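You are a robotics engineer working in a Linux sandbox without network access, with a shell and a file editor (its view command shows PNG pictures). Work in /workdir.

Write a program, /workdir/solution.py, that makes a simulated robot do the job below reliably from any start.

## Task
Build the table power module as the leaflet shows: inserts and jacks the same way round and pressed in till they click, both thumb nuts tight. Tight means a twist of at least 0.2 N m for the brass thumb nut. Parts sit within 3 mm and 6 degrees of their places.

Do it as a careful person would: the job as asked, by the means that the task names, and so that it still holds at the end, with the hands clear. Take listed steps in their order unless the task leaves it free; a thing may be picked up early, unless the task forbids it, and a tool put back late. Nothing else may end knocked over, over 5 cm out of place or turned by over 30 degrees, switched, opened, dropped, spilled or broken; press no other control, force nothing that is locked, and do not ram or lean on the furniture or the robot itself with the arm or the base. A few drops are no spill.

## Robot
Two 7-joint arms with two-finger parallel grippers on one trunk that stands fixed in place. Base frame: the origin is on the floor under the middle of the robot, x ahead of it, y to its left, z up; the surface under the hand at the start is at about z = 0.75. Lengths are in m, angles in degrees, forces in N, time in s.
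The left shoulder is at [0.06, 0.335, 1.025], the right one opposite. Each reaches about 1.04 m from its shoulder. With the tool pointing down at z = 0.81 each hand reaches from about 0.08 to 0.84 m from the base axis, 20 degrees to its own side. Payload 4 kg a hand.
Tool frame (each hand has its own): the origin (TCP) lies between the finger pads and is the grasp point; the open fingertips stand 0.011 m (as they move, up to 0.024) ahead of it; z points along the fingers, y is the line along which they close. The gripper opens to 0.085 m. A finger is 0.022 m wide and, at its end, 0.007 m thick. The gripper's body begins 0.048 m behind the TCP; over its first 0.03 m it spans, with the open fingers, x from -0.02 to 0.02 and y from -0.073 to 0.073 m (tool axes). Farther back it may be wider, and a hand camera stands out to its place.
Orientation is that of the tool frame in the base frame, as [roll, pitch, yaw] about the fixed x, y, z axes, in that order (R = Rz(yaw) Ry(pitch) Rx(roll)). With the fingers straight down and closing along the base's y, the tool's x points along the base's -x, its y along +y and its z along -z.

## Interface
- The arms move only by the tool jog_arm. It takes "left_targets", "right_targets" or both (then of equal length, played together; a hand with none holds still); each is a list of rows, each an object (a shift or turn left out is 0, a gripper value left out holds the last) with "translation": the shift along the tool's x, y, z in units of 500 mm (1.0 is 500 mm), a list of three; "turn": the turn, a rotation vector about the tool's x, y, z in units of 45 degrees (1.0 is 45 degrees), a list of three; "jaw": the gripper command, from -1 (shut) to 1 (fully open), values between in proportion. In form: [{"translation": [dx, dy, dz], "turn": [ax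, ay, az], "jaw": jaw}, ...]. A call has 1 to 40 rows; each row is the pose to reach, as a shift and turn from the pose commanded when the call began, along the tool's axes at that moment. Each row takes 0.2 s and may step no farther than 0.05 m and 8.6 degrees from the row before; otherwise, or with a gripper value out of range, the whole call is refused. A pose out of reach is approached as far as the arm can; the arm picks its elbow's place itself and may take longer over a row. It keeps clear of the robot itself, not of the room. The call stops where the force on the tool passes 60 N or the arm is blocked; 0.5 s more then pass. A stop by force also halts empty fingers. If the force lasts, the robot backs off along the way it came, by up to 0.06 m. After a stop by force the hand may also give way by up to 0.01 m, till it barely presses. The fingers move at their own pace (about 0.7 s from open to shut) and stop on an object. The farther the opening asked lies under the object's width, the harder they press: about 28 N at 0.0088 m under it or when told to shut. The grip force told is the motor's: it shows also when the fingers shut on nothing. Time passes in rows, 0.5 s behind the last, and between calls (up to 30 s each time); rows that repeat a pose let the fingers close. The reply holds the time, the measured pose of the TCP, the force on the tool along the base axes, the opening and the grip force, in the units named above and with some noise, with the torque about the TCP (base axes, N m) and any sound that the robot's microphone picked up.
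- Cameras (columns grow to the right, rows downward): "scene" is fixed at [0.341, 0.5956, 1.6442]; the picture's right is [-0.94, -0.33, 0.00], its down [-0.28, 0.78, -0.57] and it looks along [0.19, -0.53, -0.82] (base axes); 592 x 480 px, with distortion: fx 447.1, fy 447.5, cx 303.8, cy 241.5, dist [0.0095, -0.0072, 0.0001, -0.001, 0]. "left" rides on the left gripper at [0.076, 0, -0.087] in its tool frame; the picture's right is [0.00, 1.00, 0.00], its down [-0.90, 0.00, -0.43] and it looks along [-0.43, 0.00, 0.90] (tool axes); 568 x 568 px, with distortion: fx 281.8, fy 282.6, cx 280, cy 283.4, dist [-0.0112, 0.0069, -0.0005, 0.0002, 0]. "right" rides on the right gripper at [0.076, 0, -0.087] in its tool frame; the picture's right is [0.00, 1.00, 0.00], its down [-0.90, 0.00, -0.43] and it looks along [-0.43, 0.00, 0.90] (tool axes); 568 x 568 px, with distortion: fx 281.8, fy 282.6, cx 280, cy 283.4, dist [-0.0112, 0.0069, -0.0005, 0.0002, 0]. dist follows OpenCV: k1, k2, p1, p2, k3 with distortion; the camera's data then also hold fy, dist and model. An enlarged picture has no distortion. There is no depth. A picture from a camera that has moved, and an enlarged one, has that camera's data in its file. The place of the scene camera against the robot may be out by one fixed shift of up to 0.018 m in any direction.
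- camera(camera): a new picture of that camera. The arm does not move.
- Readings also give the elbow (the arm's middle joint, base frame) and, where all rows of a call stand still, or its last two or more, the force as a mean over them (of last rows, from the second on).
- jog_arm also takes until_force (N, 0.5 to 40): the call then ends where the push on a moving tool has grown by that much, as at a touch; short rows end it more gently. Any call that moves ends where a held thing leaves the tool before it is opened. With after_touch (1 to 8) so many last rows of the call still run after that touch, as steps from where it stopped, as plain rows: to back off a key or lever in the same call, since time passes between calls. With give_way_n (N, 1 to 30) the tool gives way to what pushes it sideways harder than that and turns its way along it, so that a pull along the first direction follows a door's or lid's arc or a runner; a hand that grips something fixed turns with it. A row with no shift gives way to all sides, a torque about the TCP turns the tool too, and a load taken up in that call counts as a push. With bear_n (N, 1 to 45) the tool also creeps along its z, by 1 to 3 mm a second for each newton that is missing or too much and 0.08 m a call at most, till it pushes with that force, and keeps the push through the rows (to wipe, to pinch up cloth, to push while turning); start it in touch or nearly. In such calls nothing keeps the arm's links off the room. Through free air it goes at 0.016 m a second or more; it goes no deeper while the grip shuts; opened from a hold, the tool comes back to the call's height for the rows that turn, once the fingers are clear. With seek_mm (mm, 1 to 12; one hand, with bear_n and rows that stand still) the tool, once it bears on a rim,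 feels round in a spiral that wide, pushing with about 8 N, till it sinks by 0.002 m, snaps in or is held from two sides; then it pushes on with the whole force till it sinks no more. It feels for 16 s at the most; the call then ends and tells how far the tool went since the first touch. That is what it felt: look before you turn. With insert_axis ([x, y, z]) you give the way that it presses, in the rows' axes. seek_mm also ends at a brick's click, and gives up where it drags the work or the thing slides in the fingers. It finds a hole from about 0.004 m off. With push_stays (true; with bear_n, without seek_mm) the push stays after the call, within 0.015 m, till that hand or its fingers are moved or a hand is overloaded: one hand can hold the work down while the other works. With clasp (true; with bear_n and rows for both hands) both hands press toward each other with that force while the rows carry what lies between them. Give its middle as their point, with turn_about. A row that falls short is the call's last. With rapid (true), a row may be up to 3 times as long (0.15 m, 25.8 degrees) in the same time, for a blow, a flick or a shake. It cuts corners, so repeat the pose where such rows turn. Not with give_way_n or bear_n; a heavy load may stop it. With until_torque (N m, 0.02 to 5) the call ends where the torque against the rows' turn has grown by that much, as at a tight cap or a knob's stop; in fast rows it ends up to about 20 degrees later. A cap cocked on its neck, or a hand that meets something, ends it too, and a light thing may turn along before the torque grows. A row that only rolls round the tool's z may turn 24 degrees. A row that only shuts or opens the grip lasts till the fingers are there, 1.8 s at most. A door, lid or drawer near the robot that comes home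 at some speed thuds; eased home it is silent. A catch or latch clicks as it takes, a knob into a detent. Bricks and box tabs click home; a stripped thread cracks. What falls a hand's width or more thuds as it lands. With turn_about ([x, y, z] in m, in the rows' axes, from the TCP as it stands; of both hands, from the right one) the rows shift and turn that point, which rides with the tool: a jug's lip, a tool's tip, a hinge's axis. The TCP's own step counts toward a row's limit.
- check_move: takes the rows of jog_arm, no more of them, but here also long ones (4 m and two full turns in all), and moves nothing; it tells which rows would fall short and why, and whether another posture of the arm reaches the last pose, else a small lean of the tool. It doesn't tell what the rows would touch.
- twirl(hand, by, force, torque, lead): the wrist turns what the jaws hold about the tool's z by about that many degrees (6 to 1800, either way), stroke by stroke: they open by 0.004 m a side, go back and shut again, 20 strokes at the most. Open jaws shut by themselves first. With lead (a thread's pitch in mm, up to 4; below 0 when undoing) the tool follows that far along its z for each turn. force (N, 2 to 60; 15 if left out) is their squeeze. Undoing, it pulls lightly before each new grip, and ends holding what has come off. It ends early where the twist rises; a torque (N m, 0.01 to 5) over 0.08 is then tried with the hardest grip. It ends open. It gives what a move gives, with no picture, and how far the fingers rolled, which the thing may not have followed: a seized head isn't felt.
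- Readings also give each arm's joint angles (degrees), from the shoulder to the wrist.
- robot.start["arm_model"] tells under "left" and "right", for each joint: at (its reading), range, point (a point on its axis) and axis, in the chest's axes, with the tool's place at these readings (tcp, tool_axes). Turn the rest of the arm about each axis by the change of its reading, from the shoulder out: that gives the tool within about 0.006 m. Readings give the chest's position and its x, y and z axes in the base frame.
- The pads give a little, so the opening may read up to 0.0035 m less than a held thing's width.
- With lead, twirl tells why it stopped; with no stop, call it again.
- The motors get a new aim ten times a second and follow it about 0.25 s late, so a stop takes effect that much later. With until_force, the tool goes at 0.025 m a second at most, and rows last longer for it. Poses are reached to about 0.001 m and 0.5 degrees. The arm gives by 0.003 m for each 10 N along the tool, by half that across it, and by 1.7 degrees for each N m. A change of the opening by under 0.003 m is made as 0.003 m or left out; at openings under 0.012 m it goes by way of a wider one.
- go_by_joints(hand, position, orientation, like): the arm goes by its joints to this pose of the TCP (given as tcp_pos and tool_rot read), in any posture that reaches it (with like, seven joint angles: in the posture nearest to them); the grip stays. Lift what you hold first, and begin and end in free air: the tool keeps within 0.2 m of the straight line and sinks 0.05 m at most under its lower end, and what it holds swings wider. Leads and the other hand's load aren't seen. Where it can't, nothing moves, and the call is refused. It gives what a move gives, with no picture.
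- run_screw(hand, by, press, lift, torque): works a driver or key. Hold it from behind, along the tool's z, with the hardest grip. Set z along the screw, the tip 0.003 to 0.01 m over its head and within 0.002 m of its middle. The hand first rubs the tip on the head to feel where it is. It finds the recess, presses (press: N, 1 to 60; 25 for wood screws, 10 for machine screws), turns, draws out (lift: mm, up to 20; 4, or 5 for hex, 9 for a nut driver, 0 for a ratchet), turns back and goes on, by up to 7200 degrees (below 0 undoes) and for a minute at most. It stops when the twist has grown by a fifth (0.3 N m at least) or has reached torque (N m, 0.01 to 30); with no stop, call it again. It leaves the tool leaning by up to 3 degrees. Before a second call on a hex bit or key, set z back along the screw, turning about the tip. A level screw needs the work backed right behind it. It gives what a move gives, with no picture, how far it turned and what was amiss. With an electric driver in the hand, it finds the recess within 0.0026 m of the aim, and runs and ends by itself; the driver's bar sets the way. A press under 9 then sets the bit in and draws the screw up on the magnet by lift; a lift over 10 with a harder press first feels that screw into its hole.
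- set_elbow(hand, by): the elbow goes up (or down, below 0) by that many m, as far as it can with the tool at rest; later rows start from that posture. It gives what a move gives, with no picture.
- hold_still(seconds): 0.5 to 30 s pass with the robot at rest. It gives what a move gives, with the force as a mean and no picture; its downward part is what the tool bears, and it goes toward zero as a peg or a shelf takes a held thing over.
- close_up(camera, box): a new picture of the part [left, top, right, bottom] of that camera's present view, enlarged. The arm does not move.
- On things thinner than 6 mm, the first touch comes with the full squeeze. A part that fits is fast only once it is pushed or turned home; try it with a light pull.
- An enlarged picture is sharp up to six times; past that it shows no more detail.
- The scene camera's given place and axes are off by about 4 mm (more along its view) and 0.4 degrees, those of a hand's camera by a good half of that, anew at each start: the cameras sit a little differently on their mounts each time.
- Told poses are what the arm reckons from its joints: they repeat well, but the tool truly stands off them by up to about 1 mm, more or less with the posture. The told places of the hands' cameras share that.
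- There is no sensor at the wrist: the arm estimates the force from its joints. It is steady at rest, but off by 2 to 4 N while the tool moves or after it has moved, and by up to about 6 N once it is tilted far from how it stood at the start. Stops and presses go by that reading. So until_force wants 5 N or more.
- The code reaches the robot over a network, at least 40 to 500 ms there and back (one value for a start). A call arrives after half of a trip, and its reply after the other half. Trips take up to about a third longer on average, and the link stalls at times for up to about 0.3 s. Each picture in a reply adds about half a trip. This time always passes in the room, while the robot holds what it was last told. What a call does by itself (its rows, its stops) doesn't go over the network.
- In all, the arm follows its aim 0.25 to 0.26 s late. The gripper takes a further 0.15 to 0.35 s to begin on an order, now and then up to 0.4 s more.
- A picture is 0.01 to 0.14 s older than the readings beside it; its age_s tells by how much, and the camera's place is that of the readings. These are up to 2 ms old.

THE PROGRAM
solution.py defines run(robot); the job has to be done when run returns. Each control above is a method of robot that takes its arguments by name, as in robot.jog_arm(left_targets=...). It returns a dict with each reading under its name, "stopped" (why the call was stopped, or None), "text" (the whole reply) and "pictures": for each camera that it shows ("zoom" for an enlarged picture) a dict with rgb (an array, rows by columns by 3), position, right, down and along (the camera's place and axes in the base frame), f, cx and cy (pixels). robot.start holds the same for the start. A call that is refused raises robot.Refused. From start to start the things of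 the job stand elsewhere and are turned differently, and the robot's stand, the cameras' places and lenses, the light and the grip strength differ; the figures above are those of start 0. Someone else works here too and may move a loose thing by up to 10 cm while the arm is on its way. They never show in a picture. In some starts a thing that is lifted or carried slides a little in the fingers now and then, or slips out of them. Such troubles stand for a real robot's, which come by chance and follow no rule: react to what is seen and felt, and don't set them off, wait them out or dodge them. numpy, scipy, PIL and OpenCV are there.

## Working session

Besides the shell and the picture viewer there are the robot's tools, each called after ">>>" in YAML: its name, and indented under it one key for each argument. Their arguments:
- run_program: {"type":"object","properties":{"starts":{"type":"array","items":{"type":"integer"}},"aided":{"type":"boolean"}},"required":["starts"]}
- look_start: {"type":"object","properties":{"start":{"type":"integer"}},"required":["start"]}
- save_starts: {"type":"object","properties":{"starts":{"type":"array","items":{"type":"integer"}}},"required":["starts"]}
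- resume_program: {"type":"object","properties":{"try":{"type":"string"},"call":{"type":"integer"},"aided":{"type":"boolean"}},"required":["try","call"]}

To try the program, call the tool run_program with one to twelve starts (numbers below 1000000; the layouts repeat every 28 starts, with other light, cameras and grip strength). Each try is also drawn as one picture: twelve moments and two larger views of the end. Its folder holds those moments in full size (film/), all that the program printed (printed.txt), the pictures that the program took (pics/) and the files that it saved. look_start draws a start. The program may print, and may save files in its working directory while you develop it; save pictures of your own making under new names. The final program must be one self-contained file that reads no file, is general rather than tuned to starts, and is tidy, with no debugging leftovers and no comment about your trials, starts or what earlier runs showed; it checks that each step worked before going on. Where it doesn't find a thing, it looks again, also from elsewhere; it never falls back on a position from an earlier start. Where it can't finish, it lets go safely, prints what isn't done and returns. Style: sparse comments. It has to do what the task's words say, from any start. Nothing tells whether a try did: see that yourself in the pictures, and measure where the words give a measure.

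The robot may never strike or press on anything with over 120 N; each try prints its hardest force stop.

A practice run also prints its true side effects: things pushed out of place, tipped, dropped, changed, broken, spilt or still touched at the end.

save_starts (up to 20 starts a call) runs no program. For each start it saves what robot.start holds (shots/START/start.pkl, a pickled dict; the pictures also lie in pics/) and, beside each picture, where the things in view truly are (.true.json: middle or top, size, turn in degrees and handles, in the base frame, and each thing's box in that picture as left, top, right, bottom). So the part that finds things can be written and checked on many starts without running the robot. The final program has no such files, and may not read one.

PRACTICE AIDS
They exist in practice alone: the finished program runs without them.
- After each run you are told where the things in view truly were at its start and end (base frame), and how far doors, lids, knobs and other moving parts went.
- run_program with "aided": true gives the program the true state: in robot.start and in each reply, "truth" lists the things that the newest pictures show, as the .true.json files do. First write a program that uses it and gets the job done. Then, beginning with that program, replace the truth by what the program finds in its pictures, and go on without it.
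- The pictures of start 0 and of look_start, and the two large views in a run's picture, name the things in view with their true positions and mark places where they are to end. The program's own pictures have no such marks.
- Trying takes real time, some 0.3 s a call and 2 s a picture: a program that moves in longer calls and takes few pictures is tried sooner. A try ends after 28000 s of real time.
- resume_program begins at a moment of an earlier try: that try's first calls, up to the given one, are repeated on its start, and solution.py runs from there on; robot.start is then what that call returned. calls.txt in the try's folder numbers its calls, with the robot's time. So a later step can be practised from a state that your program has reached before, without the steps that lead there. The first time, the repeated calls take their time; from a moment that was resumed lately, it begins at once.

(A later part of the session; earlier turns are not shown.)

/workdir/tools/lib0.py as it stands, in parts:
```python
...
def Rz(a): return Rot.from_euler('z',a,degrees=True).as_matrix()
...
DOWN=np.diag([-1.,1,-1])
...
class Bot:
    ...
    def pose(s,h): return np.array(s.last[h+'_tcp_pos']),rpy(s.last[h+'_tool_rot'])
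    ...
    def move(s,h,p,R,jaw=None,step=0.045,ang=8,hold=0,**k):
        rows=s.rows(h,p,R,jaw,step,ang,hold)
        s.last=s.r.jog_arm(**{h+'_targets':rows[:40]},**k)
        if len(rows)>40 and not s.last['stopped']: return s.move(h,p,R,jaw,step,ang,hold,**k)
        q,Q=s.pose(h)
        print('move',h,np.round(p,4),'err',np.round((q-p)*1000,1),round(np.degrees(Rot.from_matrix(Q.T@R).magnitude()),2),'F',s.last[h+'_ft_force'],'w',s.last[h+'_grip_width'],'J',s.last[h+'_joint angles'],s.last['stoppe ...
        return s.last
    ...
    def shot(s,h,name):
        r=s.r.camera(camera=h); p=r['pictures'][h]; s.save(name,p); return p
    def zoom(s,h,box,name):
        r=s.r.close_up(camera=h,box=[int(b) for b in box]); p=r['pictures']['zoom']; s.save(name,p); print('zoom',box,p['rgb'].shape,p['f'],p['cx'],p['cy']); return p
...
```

View /workdir/view/a.png

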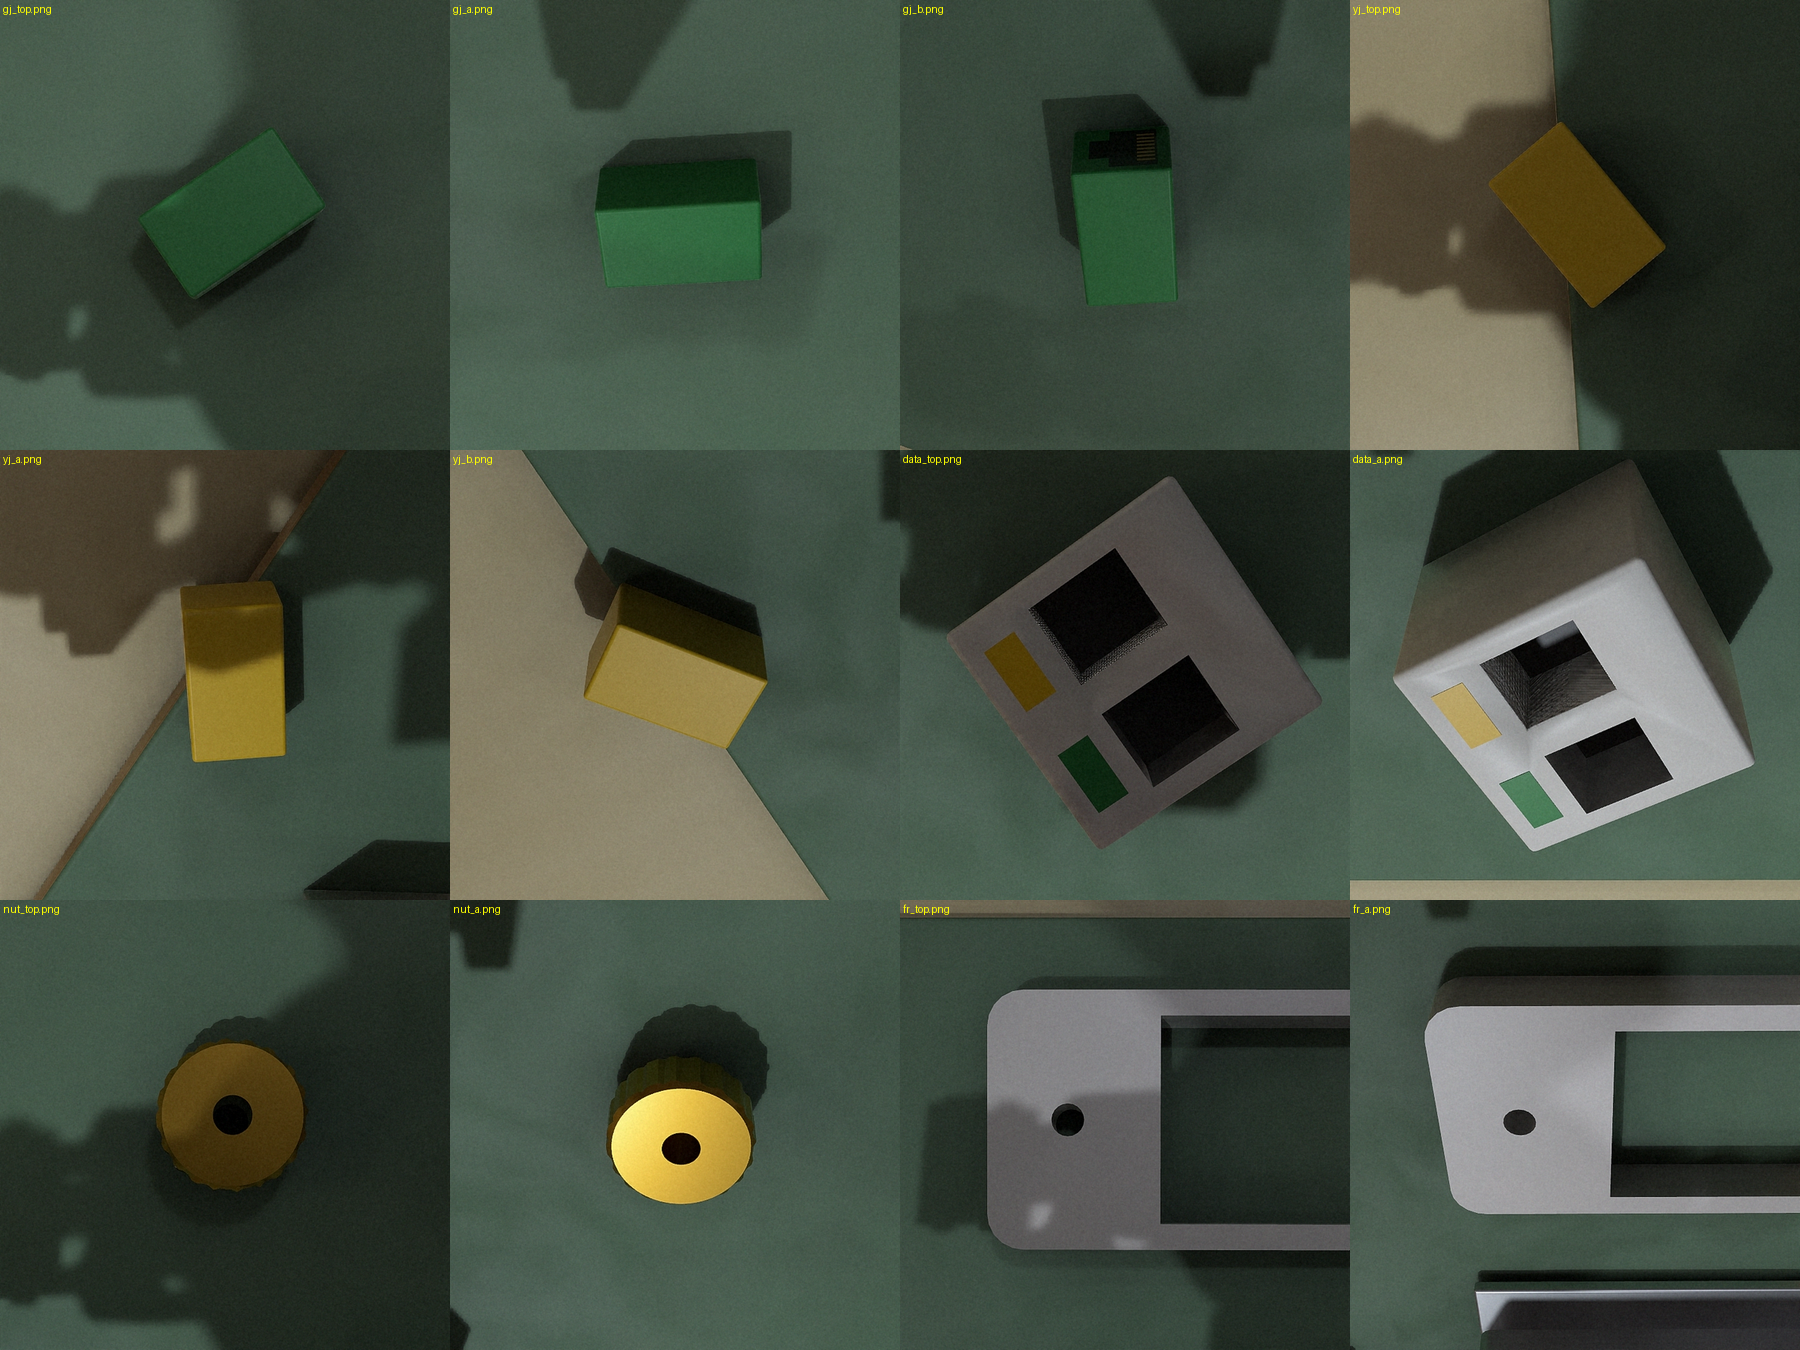

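View /workdir/view/b.png

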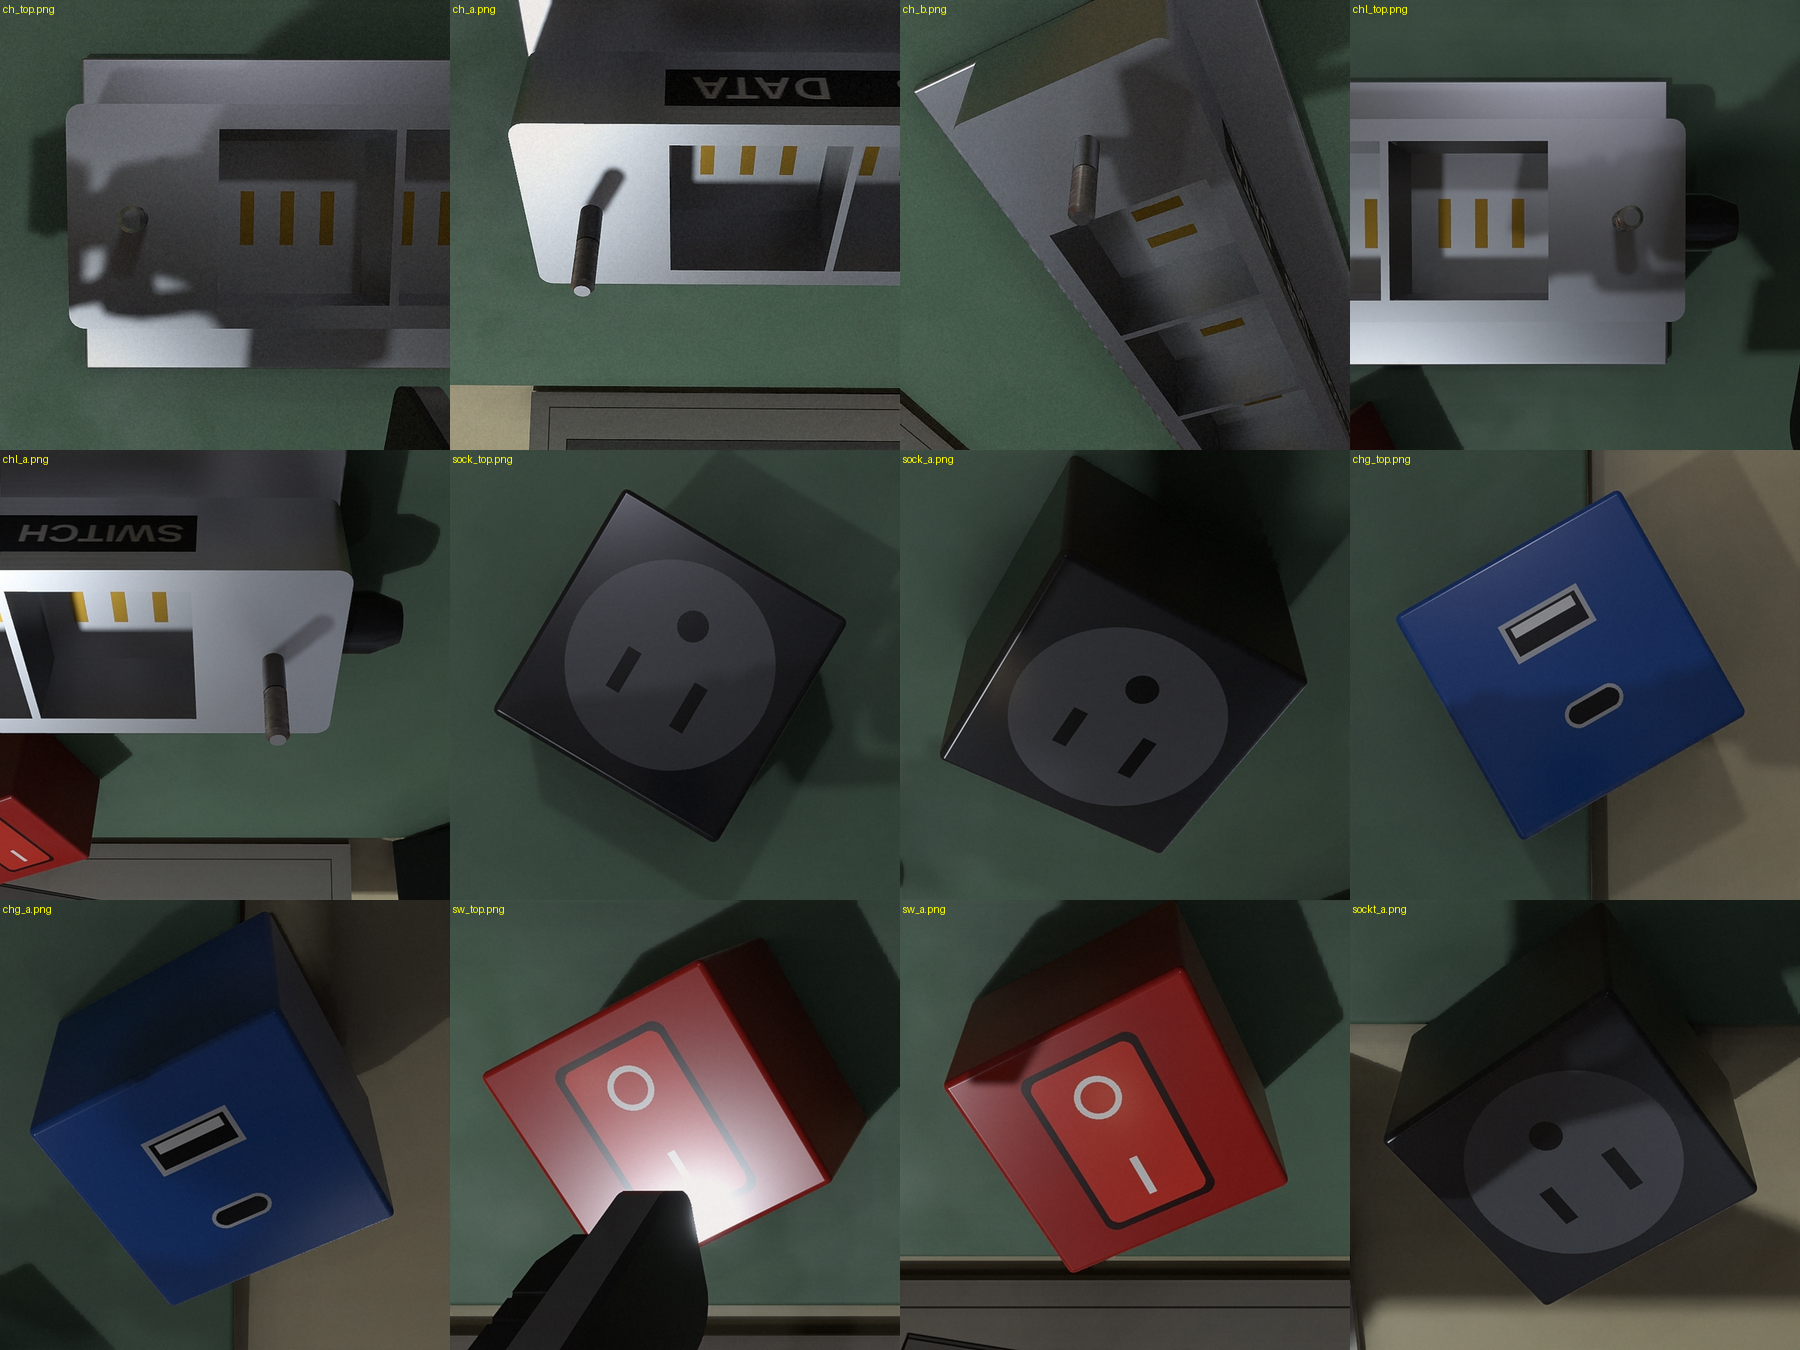

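```bash
cd /workdir; cat > tools/summ.py <<'E'
import json,sys,pickle
import numpy as np
import matplotlib
E
python3 -c "import matplotlib; print(matplotlib.__version__)"; python3 -c "import numba" ; python3 -c "import mujoco"; python3 -c "import torch"; python3 -c "import sklearn"; python3 -c "import skimage"; which gcc g++
python3 - <<'E'
import json,pickle,numpy as np
ab={'face frame':'FR','switch insert':'sw','socket insert':'so','charger insert':'ch','data insert':'da','yellow data jack':'yj','green data jack':'gj','brass thumb nut':'nu','power module channel':'CH'}
for s in range(28):
    T=[]
    for c in ('scene','left','right'):
        for t in json.load(open(f'shots/{s}/pics/000_{c}.true.json'))['things']:
            if not any(u['name']==t['name'] and u['centre']==t['centre'] for u in T): T.append(t)
    st=pickle.load(open(f'shots/{s}/start.pkl','rb'))
    ch=[t for t in T if t['name']=='power module channel'][0]
    print(s,'CH',ch['centre'],ch['yaw'],'n',sum(t['name'] in ab for t in T),'L',np.round(st['left_tcp_pos'],2),np.round(st['left_tool_rot']),'R',np.round(st['right_tcp_pos'],2),np.round(st['right_tool_rot']),'chest',st['chest position'])
    print('    ',' '.join(f"{ab[t['name']]}({t['centre'][0]:.2f},{t['centre'][1]:.2f},{t['yaw']:.0f}"+(f",T{t['tilt']}" if t['tilt'] not in (0,90) or (t['tilt']==90 and 'jack' not in t['name']) or (t['tilt']==0 and 'jack' in t['name']) else '')+(f",z{t['foot_top_z'][0]}" if t['foot_top_z'][0]!=0.758 else '')+')' for t in T if t['name'] in ab and t is not ch))
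E
```

```text
0 CH [0.607, 0.059, 0.791] -90.0 n 12 L [0.42 0.18 1.08] [180.  -0. 180.] R [ 0.5  -0.22  1.02] [-180.    0.  180.] chest [0.0001, 0.0, 1.0248]
     FR(0.49,0.05,-90) sw(0.70,0.12,-63) so(0.63,0.38,-59) so(0.76,0.31,-55,T13,z0.75) so(0.52,0.32,-121) ch(0.53,0.45,119) da(0.67,-0.28,29) yj(0.63,-0.35,-116) gj(0.50,-0.27,-60) nu(0.46,0.38,-110) nu(0.61,-0.19,-131)
1 CH [0.657, -0.041, 0.791] -90.0 n 12 L [0.53 0.14 1.  ] [180.   0. 180.] R [ 0.45 -0.31  1.06] [180.   0. 180.] chest [-0.0, -0.0003, 1.0249]
     FR(0.56,-0.09,-93) sw(0.77,-0.06,24) so(0.48,0.17,7,T17,z0.75) so(0.73,0.34,-70) so(0.62,0.31,-144) ch(0.53,0.29,116) da(0.53,-0.37,-155) yj(0.78,-0.17,-48) gj(0.73,-0.18,-96) nu(0.76,0.28,64) nu(0.70,-0.46,-69,T49,z0.744)
2 CH [0.607, 0.109, 0.791] -90.0 n 12 L [0.42 0.19 1.07] [ 180.    0. -180.] R [ 0.44 -0.12  1.06] [180.   0. 180.] chest [0.0001, 0.0001, 1.0248]
     FR(0.46,0.16,-108) sw(0.64,-0.19,77) so(0.69,0.20,78) so(0.54,0.50,-62) so(0.46,0.45,69) ch(0.71,0.45,-66) da(0.62,-0.27,39) yj(0.50,-0.07,57) gj(0.53,-0.15,-127) nu(0.60,0.42,-14) nu(0.51,-0.30,54)
3 CH [0.607, 0.009, 0.791] -90.0 n 12 L [0.44 0.13 1.05] [180.   0. 180.] R [ 0.47 -0.28  1.05] [-180.    0.  180.] chest [0.0001, 0.0001, 1.0247]
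     FR(0.46,0.09,105) sw(0.70,-0.08,102) so(0.72,0.06,19) so(0.59,0.26,82) so(0.73,0.35,-145) ch(0.64,0.32,-83) da(0.43,-0.34,100,T15,z0.75) yj(0.55,-0.21,148) gj(0.51,-0.37,-174) nu(0.43,0.31,154,T34,z0.745) nu(0.53,-0.14,-17)
4 CH [0.607, -0.041, 0.791] -90.0 n 12 L [0.37 0.05 1.06] [180.   0. 180.] R [ 0.46 -0.3   1.09] [180.   0. 180.] chest [-0.0001, -0.0001, 1.025]
     FR(0.49,-0.05,-90) sw(0.45,-0.31,-101) so(0.70,-0.05,10) so(0.67,0.34,6) so(0.46,0.26,140) ch(0.58,0.29,-170) da(0.55,-0.36,-56) yj(0.69,-0.45,-88) gj(0.43,-0.14,-180,T75,z0.75) nu(0.52,0.17,-124) nu(0.69,-0.38,156)
5 CH [0.657, 0.159, 0.791] -90.0 n 12 L [0.46 0.29 1.04] [ 180.    0. -180.] R [ 0.54 -0.08  1.02] [180.   0. 180.] chest [-0.0, -0.0001, 1.0251]
     FR(0.49,0.18,-102,T7,z0.75) sw(0.81,-0.12,133,T14,z0.749) so(0.77,0.39,115) so(0.76,0.19,51) so(0.58,0.56,-151,T13,z0.75) ch(0.50,0.48,-56) da(0.53,-0.06,-18) yj(0.56,-0.25,-81) gj(0.48,-0.10,-180,T108,z0.75) nu(0.79,0.50,74) nu(0.62,-0.24,151)
6 CH [0.607, 0.059, 0.791] -90.0 n 12 L [0.51 0.18 1.01] [-180.    0.  180.] R [ 0.48 -0.26  1.04] [180.   0. 180.] chest [0.0, 0.0, 1.0248]
     FR(0.47,0.08,-87) sw(0.60,-0.20,177) so(0.71,0.33,-161) so(0.54,0.42,-149) so(0.70,0.23,-84) ch(0.58,0.33,12) da(0.45,-0.16,88) yj(0.53,-0.17,-173) gj(0.50,-0.28,-163) nu(0.46,0.33,18) nu(0.50,-0.23,-54)
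7 CH [0.607, -0.041, 0.791] -90.0 n 12 L [0.52 0.16 1.03] [180.   0. 180.] R [ 0.44 -0.31  1.09] [180.   0. 180.] chest [0.0002, 0.0002, 1.0246]
     FR(0.49,-0.05,-90) sw(0.76,-0.31,27,T14,z0.75) so(0.70,0.08,110) so(0.63,0.33,-141) so(0.47,0.28,-131) ch(0.77,0.23,111,T12,z0.75) da(0.63,-0.34,81) yj(0.72,-0.15,-170) gj(0.52,-0.27,109) nu(0.50,0.36,-68,T48,z0.744) nu(0.58,-0.27,16)
8 CH [0.607, 0.109, 0.791] -90.0 n 12 L [0.47 0.28 1.06] [180.   0. 180.] R [ 0.49 -0.23  1.01] [ 180.    0. -180.] chest [0.0, 0.0001, 1.0248]
     FR(0.49,0.10,-90) sw(0.71,-0.07,-30) so(0.71,0.29,-74) so(0.51,0.49,-2) so(0.71,0.16,95) ch(0.65,0.46,166) da(0.45,-0.18,-40) yj(0.43,-0.01,174,T66,z0.75) gj(0.44,0.04,180,T117,z0.75) nu(0.48,0.38,8) nu(0.47,-0.27,-98)
9 CH [0.607, 0.109, 0.791] -90.0 n 12 L [0.49 0.32 1.06] [ 180.    0. -180.] R [ 0.44 -0.12  1.04] [ 180.    0. -180.] chest [0.0001, 0.0, 1.0247]
     FR(0.49,0.10,-90) sw(0.56,-0.30,177) so(0.46,0.42,-81) so(0.56,0.49,180) so(0.62,0.35,-11) ch(0.76,0.41,9,T16,z0.75) da(0.43,-0.20,-27,T15,z0.749) yj(0.68,-0.27,79) gj(0.68,-0.21,-99) nu(0.72,0.13,150) nu(0.62,-0.19,-176)
10 CH [0.657, -0.041, 0.791] -90.0 n 12 L [0.34 0.54 1.09] [-180.    0. -180.] R [ 0.47 -0.27  1.05] [180.   0. 180.] chest [-0.0001, 0.0001, 1.0249]
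     FR(0.52,-0.08,-76) sw(0.70,-0.30,130) so(0.71,0.25,144) so(0.75,0.10,-26) so(0.63,0.34,-178) ch(0.48,0.26,-119,T13,z0.75) da(0.79,-0.30,-169) yj(0.75,-0.35,-143) gj(0.73,-0.24,-137) nu(0.79,0.21,-178) nu(0.62,-0.38,-18)
11 CH [0.607, 0.059, 0.791] -90.0 n 12 L [0.51 0.18 1.01] [-180.    0.  180.] R [ 0.5  -0.21  1.01] [180.   0. 180.] chest [-0.0002, 0.0001, 1.0247]
     FR(0.48,0.08,80) sw(0.73,-0.32,163) so(0.68,0.30,-90) so(0.71,0.22,-139) so(0.72,0.40,160) ch(0.74,0.31,138) da(0.65,-0.34,71) yj(0.58,-0.31,-20) gj(0.46,-0.25,25) nu(0.53,0.43,-156) nu(0.47,-0.17,-136)
12 CH [0.657, 0.109, 0.791] -90.0 n 12 L [0.41 0.2  1.11] [-180.   -0. -180.] R [ 0.44 -0.14  1.08] [-180.    0.  180.] chest [-0.0001, -0.0001, 1.0248]
     FR(0.54,0.10,-90) sw(0.59,-0.31,-27,T12,z0.75) so(0.65,0.34,-10) so(0.53,0.47,-91) so(0.59,0.41,-26) ch(0.50,0.40,99) da(0.54,-0.14,-108) yj(0.52,-0.27,116) gj(0.67,-0.14,-88) nu(0.78,0.19,0) nu(0.72,-0.29,-46)
13 CH [0.607, -0.041, 0.791] -90.0 n 12 L [0.44 0.14 1.05] [-180.    0.  180.] R [ 0.48 -0.25  1.02] [180.   0. 180.] chest [0.0001, -0.0001, 1.0249]
     FR(0.49,-0.05,-90) sw(0.46,-0.38,59) so(0.71,0.28,32) so(0.44,0.30,112) so(0.48,0.21,-173) ch(0.56,0.27,76) da(0.70,-0.14,89) yj(0.46,-0.26,-42) gj(0.54,-0.28,1) nu(0.70,0.03,38) nu(0.74,-0.29,178)
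14 CH [0.657, 0.009, 0.791] -90.0 n 12 L [0.52 0.14 1.03] [-180.    0. -180.] R [ 0.41 -0.21  1.1 ] [ 180.    0. -180.] chest [0.0, -0.0, 1.0247]
     FR(0.54,0.00,-90) sw(0.61,-0.32,-29) so(0.49,0.24,-92) so(0.77,0.35,-36) so(0.61,0.27,148) ch(0.53,0.36,-44) da(0.70,-0.24,79) yj(0.75,0.01,66) gj(0.68,-0.42,-90,z0.75) nu(0.62,0.41,174,T90,z0.745) nu(0.78,-0.14,58)
15 CH [0.607, 0.059, 0.791] -90.0 n 12 L [0.5  0.22 1.01] [-180.    0.  180.] R [ 0.5  -0.22  1.06] [180.   0. 180.] chest [0.0, 0.0001, 1.0248]
     FR(0.44,0.03,-108,T5,z0.75) sw(0.56,-0.36,-17,T13,z0.75) so(0.65,0.33,16) so(0.72,0.18,1) so(0.46,0.30,-43) ch(0.50,0.44,-79) da(0.71,-0.29,-2) yj(0.69,-0.19,21) gj(0.61,-0.15,179) nu(0.72,0.24,-156) nu(0.45,-0.20,35)
16 CH [0.657, 0.059, 0.791] -90.0 n 12 L [0.46 0.29 1.08] [-180.    0. -180.] R [ 0.43 -0.17  1.07] [-180.    0.  180.] chest [0.0001, -0.0001, 1.0248]
     FR(0.54,0.05,-90) sw(0.65,-0.33,130) so(0.53,0.33,156) so(0.75,0.13,-157) so(0.52,0.41,176) ch(0.74,0.38,35) da(0.61,-0.18,114) yj(0.78,-0.01,39) gj(0.58,-0.37,-94,z0.75) nu(0.67,0.41,163) nu(0.74,-0.06,-25)
17 CH [0.607, 0.109, 0.791] -90.0 n 12 L [0.5  0.21 1.05] [-180.    0.  180.] R [ 0.44 -0.15  1.11] [ 180.    0. -180.] chest [-0.0002, -0.0001, 1.0248]
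     FR(0.43,0.05,-117,T4,z0.75) sw(0.72,-0.04,69) so(0.71,0.35,-11) so(0.66,0.48,79) so(0.71,0.22,2) ch(0.73,0.44,149) da(0.53,-0.18,179) yj(0.73,0.04,-153) gj(0.72,-0.27,-126) nu(0.60,0.44,94) nu(0.74,-0.21,-48)
18 CH [0.607, 0.059, 0.791] -90.0 n 12 L [0.29 0.59 1.08] [ 180.    0. -180.] R [ 0.52 -0.14  1.03] [180.  -0. 180.] chest [-0.0, -0.0, 1.0248]
     FR(0.49,0.05,-90) sw(0.70,-0.07,158) so(0.51,0.32,3) so(0.66,0.30,-37) so(0.64,0.39,173) ch(0.71,0.38,136) da(0.70,0.01,70) yj(0.51,-0.28,-39) gj(0.72,-0.31,169) nu(0.73,0.46,-32,T51,z0.742) nu(0.53,-0.22,35)
19 CH [0.607, 0.009, 0.791] -90.0 n 12 L [0.43 0.16 1.11] [ 180.    0. -180.] R [ 0.52 -0.35  1.03] [-180.    0. -180.] chest [-0.0001, 0.0001, 1.0249]
     FR(0.49,0.00,-90) sw(0.65,-0.24,-157) so(0.71,0.22,33) so(0.70,0.32,-81) so(0.61,0.32,-56) ch(0.53,0.34,-177) da(0.47,-0.30,-162) yj(0.56,-0.32,-176) gj(0.57,-0.41,-90,T70,z0.75) nu(0.73,0.41,7,T63,z0.745) nu(0.72,-0.30,-167)
20 CH [0.657, 0.059, 0.791] -90.0 n 12 L [0.48 0.25 1.03] [ 180.    0. -180.] R [ 0.52 -0.15  1.01] [180.   0. 180.] chest [0.0, 0.0, 1.0248]
     FR(0.48,0.22,109,T5,z0.75) sw(0.64,-0.20,-20) so(0.76,0.12,-65) so(0.72,0.46,96,T15,z0.75) so(0.62,0.36,-162) ch(0.60,0.46,112,T13,z0.75) da(0.55,-0.12,151) yj(0.52,-0.26,-128) gj(0.77,-0.03,-96) nu(0.71,0.37,125) nu(0.78,-0.27,-167)
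21 CH [0.657, 0.059, 0.791] -90.0 n 12 L [0.44 0.15 1.08] [-180.    0. -180.] R [ 0.49 -0.24  1.01] [180.   0. 180.] chest [0.0001, -0.0, 1.0247]
     FR(0.54,0.05,-90) sw(0.76,-0.33,-32) so(0.57,0.38,-10) so(0.53,0.46,30,T13,z0.75) so(0.76,0.22,-97) ch(0.75,0.41,80) da(0.81,-0.21,-10,T16,z0.75) yj(0.69,-0.31,-105) gj(0.70,-0.20,71) nu(0.51,0.28,75) nu(0.57,-0.19,-15)
22 CH [0.607, -0.041, 0.791] -90.0 n 12 L [0.53 0.11 1.02] [180.   0. 180.] R [ 0.47 -0.28  1.07] [180.   0. 180.] chest [0.0, -0.0002, 1.0246]
     FR(0.44,-0.02,-109,T5,z0.75) sw(0.69,-0.39,89) so(0.76,0.25,-108,T14,z0.75) so(0.63,0.25,138) so(0.72,0.08,-89) ch(0.50,0.28,151) da(0.72,-0.12,-1) yj(0.71,-0.21,-6) gj(0.73,-0.36,-35) nu(0.68,0.01,-6) nu(0.49,-0.42,127)
23 CH [0.607, 0.159, 0.791] -90.0 n 12 L [0.47 0.28 1.04] [-180.    0. -180.] R [ 0.45 -0.09  1.04] [-180.    0.  180.] chest [-0.0002, 0.0, 1.0248]
     FR(0.49,0.15,-90) sw(0.73,-0.18,-21) so(0.47,0.48,-99) so(0.67,0.48,-29) so(0.70,0.21,-103) ch(0.49,0.39,96) da(0.45,-0.15,83) yj(0.71,0.11,-80) gj(0.59,-0.27,-99,z0.75) nu(0.70,0.37,175) nu(0.53,-0.14,-156)
24 CH [0.657, 0.109, 0.791] -90.0 n 12 L [0.48 0.26 1.02] [-180.    0.  180.] R [ 0.51 -0.19  1.03] [ 180.    0. -180.] chest [0.0001, 0.0, 1.0247]
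     FR(0.54,0.10,-90) sw(0.76,-0.29,143) so(0.62,0.48,26) so(0.70,0.34,89) so(0.51,0.45,-20) ch(0.79,0.38,-152) da(0.66,-0.27,100) yj(0.82,-0.17,-20,z0.75) gj(0.75,-0.23,-92) nu(0.59,0.42,-105) nu(0.53,-0.24,-150)
25 CH [0.707, -0.041, 0.791] -90.0 n 12 L [0.45 0.1  1.09] [ 180.    0. -180.] R [ 0.45 -0.31  1.06] [180.   0. 180.] chest [-0.0002, 0.0001, 1.0248]
     FR(0.57,-0.06,-94) sw(0.75,-0.36,-139) so(0.54,0.28,130,T15,z0.749) so(0.81,0.01,123) so(0.77,0.28,-63) ch(0.65,0.36,173,T16,z0.75) da(0.61,-0.29,-7) yj(0.77,-0.44,-116) gj(0.84,-0.39,-26) nu(0.68,0.27,-42) nu(0.65,-0.40,-73)
26 CH [0.707, -0.041, 0.791] -90.0 n 12 L [0.45 0.08 1.08] [-180.    0. -180.] R [ 0.41 -0.2   1.09] [-180.    0. -180.] chest [0.0002, -0.0001, 1.0248]
     FR(0.59,-0.05,-90) sw(0.66,-0.43,-113) so(0.79,0.28,-113) so(0.80,0.06,-114) so(0.58,0.19,-34) ch(0.63,0.34,19) da(0.70,-0.35,-118) yj(0.56,-0.37,-157) gj(0.62,-0.35,112) nu(0.70,0.26,-166) nu(0.53,-0.27,91,T90,z0.747)
27 CH [0.607, 0.009, 0.791] -90.0 n 12 L [0.44 0.12 1.05] [ 180.    0. -180.] R [ 0.48 -0.25  1.06] [-180.    0. -180.] chest [-0.0001, 0.0, 1.0247]
     FR(0.49,0.00,-90) sw(0.76,-0.29,81,T15,z0.75) so(0.57,0.26,89) so(0.70,0.37,-149) so(0.71,0.14,-105) ch(0.50,0.34,-36) da(0.57,-0.23,161) yj(0.48,-0.21,-102) gj(0.74,-0.05,137) nu(0.75,0.27,-176) nu(0.67,-0.30,149)Traceback (most recent call last):
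  File "<string>", line 1, in <module>
    import matplotlib; print(matplotlib.__version__)
    ^^^^^^^^^^^^^^^^^
ModuleNotFoundError: No module named 'matplotlib'
Traceback (most recent call last):
  File "<string>", line 1, in <module>
    import numba
ModuleNotFoundError: No module named 'numba'
Traceback (most recent call last):
  File "<string>", line 1, in <module>
    import torch
ModuleNotFoundError: No module named 'torch'
Traceback (most recent call last):
  File "<string>", line 1, in <module>
    import sklearn
ModuleNotFoundError: No module named 'sklearn'
Traceback (most recent call last):
  File "<string>", line 1, in <module>
    import skimage
ModuleNotFoundError: No module named 'skimage'
which: no gcc in (/usr/local/sbin:/usr/local/bin:/usr/sbin:/usr/bin:/sbin:/bin)
which: no g++ in (/usr/local/sbin:/usr/local/bin:/usr/sbin:/usr/bin:/sbin:/bin)
```

```bash
cd /workdir; cat >> tools/lib0.py <<'E'
def tip(w): return 0.011+np.sqrt(0.0575**2-(w/2-0.0055)**2)-0.044
def jaw(w): return float(np.clip(w/0.085*2-1,-1,1))
def extra(r):
    std=('clock','left_','right_','chest','left joints','right joints')
    return [l for l in r['text'].split('\n') if not l.startswith(std)]
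def truth(r,name): return [(t['centre'],t['yaw'],t['tilt'],t['foot_top_z']) for t in r.get('truth',[]) if t['name']==name]
E
cat tools/lib0.py > solution.py; cat >> solution.py <<'E'
def run(robot):
    b=Bot(robot); h='left'
    def mv(p,R,j=None,**k):
        r=b.move(h,np.array(p,float),R,j,**k); print('    ',extra(r),r[h+'_grip_force'],r[h+'_tcp_pos']); return r
    mv([0.55,0.24,0.86],DOWN,-1)
    mv([0.55,0.24,0.79],DOWN,-1)
    mv([0.55,0.24,0.77],DOWN,-1,step=0.001,until_force=5)
    mv([0.55,0.24,0.88],DOWN,-1)
    mv([0.607,0.074,0.88],DOWN,-1)
    mv([0.607+0.03,0.074,0.835],DOWN,-1)
    mv([0.607+0.03,0.074,0.80],DOWN,-1,step=0.001,until_force=5)
    mv([0.607+0.03,0.074,0.88],DOWN,-1)
    mv([0.607,0.074,0.88],DOWN,-1)
    mv([0.607,0.074,0.805],DOWN,-1,step=0.01,until_force=5)
    mv([0.607,0.074,0.775],DOWN,-1,step=0.001,until_force=5)
    mv([0.607,0.074,0.88],DOWN,-1)
    # socket
    G=Rz(-121+90-90)@DOWN
    mv([0.523,0.315,0.88],G,1)
    z=0.796-0.012+tip(0.045)
    mv([0.523,0.315,z],G,jaw(0.065))
    mv([0.523,0.315,z],G,-1)
    mv([0.523,0.315,0.90],G)
    b.shot(h,'held')
    b.zoom(h,[180,270,380,470],'heldz')
    G=Rz(-90)@DOWN
    mv([0.607,0.122,0.90],G)
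    mv([0.607,0.122,0.855],G)
    b.shot(h,'hover')
    for k in range(18):
        r=mv([0.607,0.122,0.852-k*0.0025],G,hold=2)
        if r[h+'_ft_force'][2]>35 or r['stopped']: break
    b.shot(h,'in')
    mv(b.pose(h)[0],G,jaw(0.06))
    mv([0.607,0.122,0.87],G)
    p=b.shot(h,'out'); r=robot.camera(camera='scene'); print(truth(r,'socket insert'),truth(r,'power module channel'))
E
```

```text
(no output)
```

>>> run_program:
  starts: [0]
  aided: true

```text
start 0: the program ran to its end; ended at 56 s after 44 calls; force stops 0; side effects: none; picture: runs/005_start0/film.png
truly, at the start (base frame, m): face frame middle [0.492, 0.05, 0.764], turned -90.0 degrees; switch insert middle [0.698, 0.12, 0.777], turned -63.0 degrees; socket insert middle [0.632, 0.375, 0.777], turned -59.0 degrees; socket insert middle [0.763, 0.309, 0.775], turned -55.0 degrees; socket insert middle [0.523, 0.315, 0.777], turned -121.0 degrees; charger insert middle [0.531, 0.446, 0.777], turned 119.0 degrees; data insert middle [0.674, -0.275, 0.777], turned 29.0 degrees; yellow data jack middle [0.631, -0.346, 0.765], turned -116.0 degrees; green data jack middle [0.497, -0.265, 0.765], turned -60.0 degrees; brass thumb nut middle [0.461, 0.384, 0.765], turned -110.0 degrees; brass thumb nut middle [0.607, -0.191, 0.765], turned -131.0 degrees; power module channel middle [0.607, 0.059, 0.791], turned -90.0 degrees; green work board middle [0.597, 0.05, 0.754], turned -90.0 degrees
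truly, at the end (base frame, m): face frame middle [0.492, 0.05, 0.764], turned -90.0 degrees; switch insert middle [0.698, 0.12, 0.777], turned -63.0 degrees; socket insert middle [0.632, 0.375, 0.777], turned -59.0 degrees; socket insert middle [0.763, 0.309, 0.775], turned -55.0 degrees; socket insert middle [0.523, 0.315, 0.777], turned -121.0 degrees; charger insert middle [0.531, 0.446, 0.777], turned 119.0 degrees; data insert middle [0.674, -0.275, 0.777], turned 29.0 degrees; yellow data jack middle [0.631, -0.346, 0.765], turned -116.0 degrees; green data jack middle [0.497, -0.265, 0.765], turned -60.0 degrees; brass thumb nut middle [0.607, -0.191, 0.765], turned -131.0 degrees; power module channel middle [0.607, 0.059, 0.791], turned -90.0 degrees; green work board middle [0.597, 0.05, 0.754], turned -90.0 degrees; power module leaflet middle [0.857, 0.05, 0.883], turned -90.0 degrees
6.62 F [-0.3, -0.7, 0.5] w 0.0 J [-16.2, 88.9, -117.0, 84.2, 90.9, 117.4, 175.2] None []
     ['left hand out of reach, approached as far as the arm can: row 1 (row 1: joint 6, 7 at its end (1 is at the shoulder); short by 0.028 m and 7.0 degrees)'] 20.5 [0.5594, 0.2049, 0.8773]
move left [0.607 0.122 0.817] err [-46.3  83.3  59.4] 26.62 F [0.1, -0.7, 1.4] w 0.0 J [-16.2, 89.0, -116.9, 84.1, 91.0, 117.3, 175.4] None []
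     ['left hand out of reach, approached as far as the arm can: row 1 (row 1: joint 6, 7 at its end (1 is at the shoulder); short by 0.028 m and 7.0 degrees)'] 20.3 [0.5607, 0.2053, 0.8764]
move left [0.607  0.122  0.8145] err [-46.4  83.3  61.9] 26.52 F [0.0, -0.6, 1.5] w 0.0 J [-16.2, 89.0, -116.9, 84.1, 91.0, 117.3, 175.4] None []
     ['left hand out of reach, approached as far as the arm can: row 1 (row 1: joint 6, 7 at its end (1 is at the shoulder); short by 0.028 m and 7.0 degrees)'] 21.1 [0.5606, 0.2053, 0.8764]
move left [0.607 0.122 0.812] err [-46.8  83.8  63.7] 26.64 F [-0.9, 0.1, 2.3] w 0.0 J [-16.1, 89.0, -116.8, 83.7, 90.8, 117.5, 175.5] None []
     ['left hand out of reach, approached as far as the arm can: row 1 (row 1: joint 6, 7 at its end (1 is at the shoulder); short by 0.029 m and 7.0 degrees)'] 20.2 [0.5602, 0.2058, 0.8757]
move left [0.607  0.122  0.8095] err [-46.8  83.8  65.2] 26.64 F [-1.6, -0.4, 1.7] w 0.0 J [-16.1, 89.1, -116.7, 83.8, 90.9, 117.4, 175.5] None []
     ['left hand out of reach, approached as far as the arm can: row 1 (row 1: joint 6, 7 at its end (1 is at the shoulder); short by 0.029 m and 7.0 degrees)'] 20.4 [0.5602, 0.2058, 0.8747]
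move left [0.5602 0.2058 0.8747] err [-0.1  0.   0. ] 26.64 F [-1.7, -0.4, 1.6] w 0.0605 J [-16.1, 89.1, -116.7, 83.8, 90.9, 117.4, 175.5] None []
     ['left hand out of reach, approached as far as the arm can: row 1 (row 1: joint 6, 7 at its end (1 is at the shoulder); short by 0.0 m and 7.0 degrees)'] 0.1 [0.5601, 0.2058, 0.8747]
move left [0.607 0.122 0.87 ] err [-46.9  83.8   4.7] 26.64 F [-1.7, -0.5, 1.7] w 0.0605 J [-16.1, 89.1, -116.7, 83.8, 90.9, 117.4, 175.5] None []
     ['left hand out of reach, approached as far as the arm can: row 1 (row 1: joint 6, 7 at its end (1 is at the shoulder); short by 0.024 m and 7.0 degrees)'] 0.0 [0.5601, 0.2058, 0.8747]
[([0.632, 0.375, 0.777], -59.0, 0, [0.758, 0.796]), ([0.763, 0.309, 0.775], -55.0, 13, [0.75, 0.8]), ([0.523, 0.315, 0.777], -121.0, 0, [0.758, 0.796])] [([0.607, 0.059, 0.791], -90.0, 0, [0.758, 0.824])]
```

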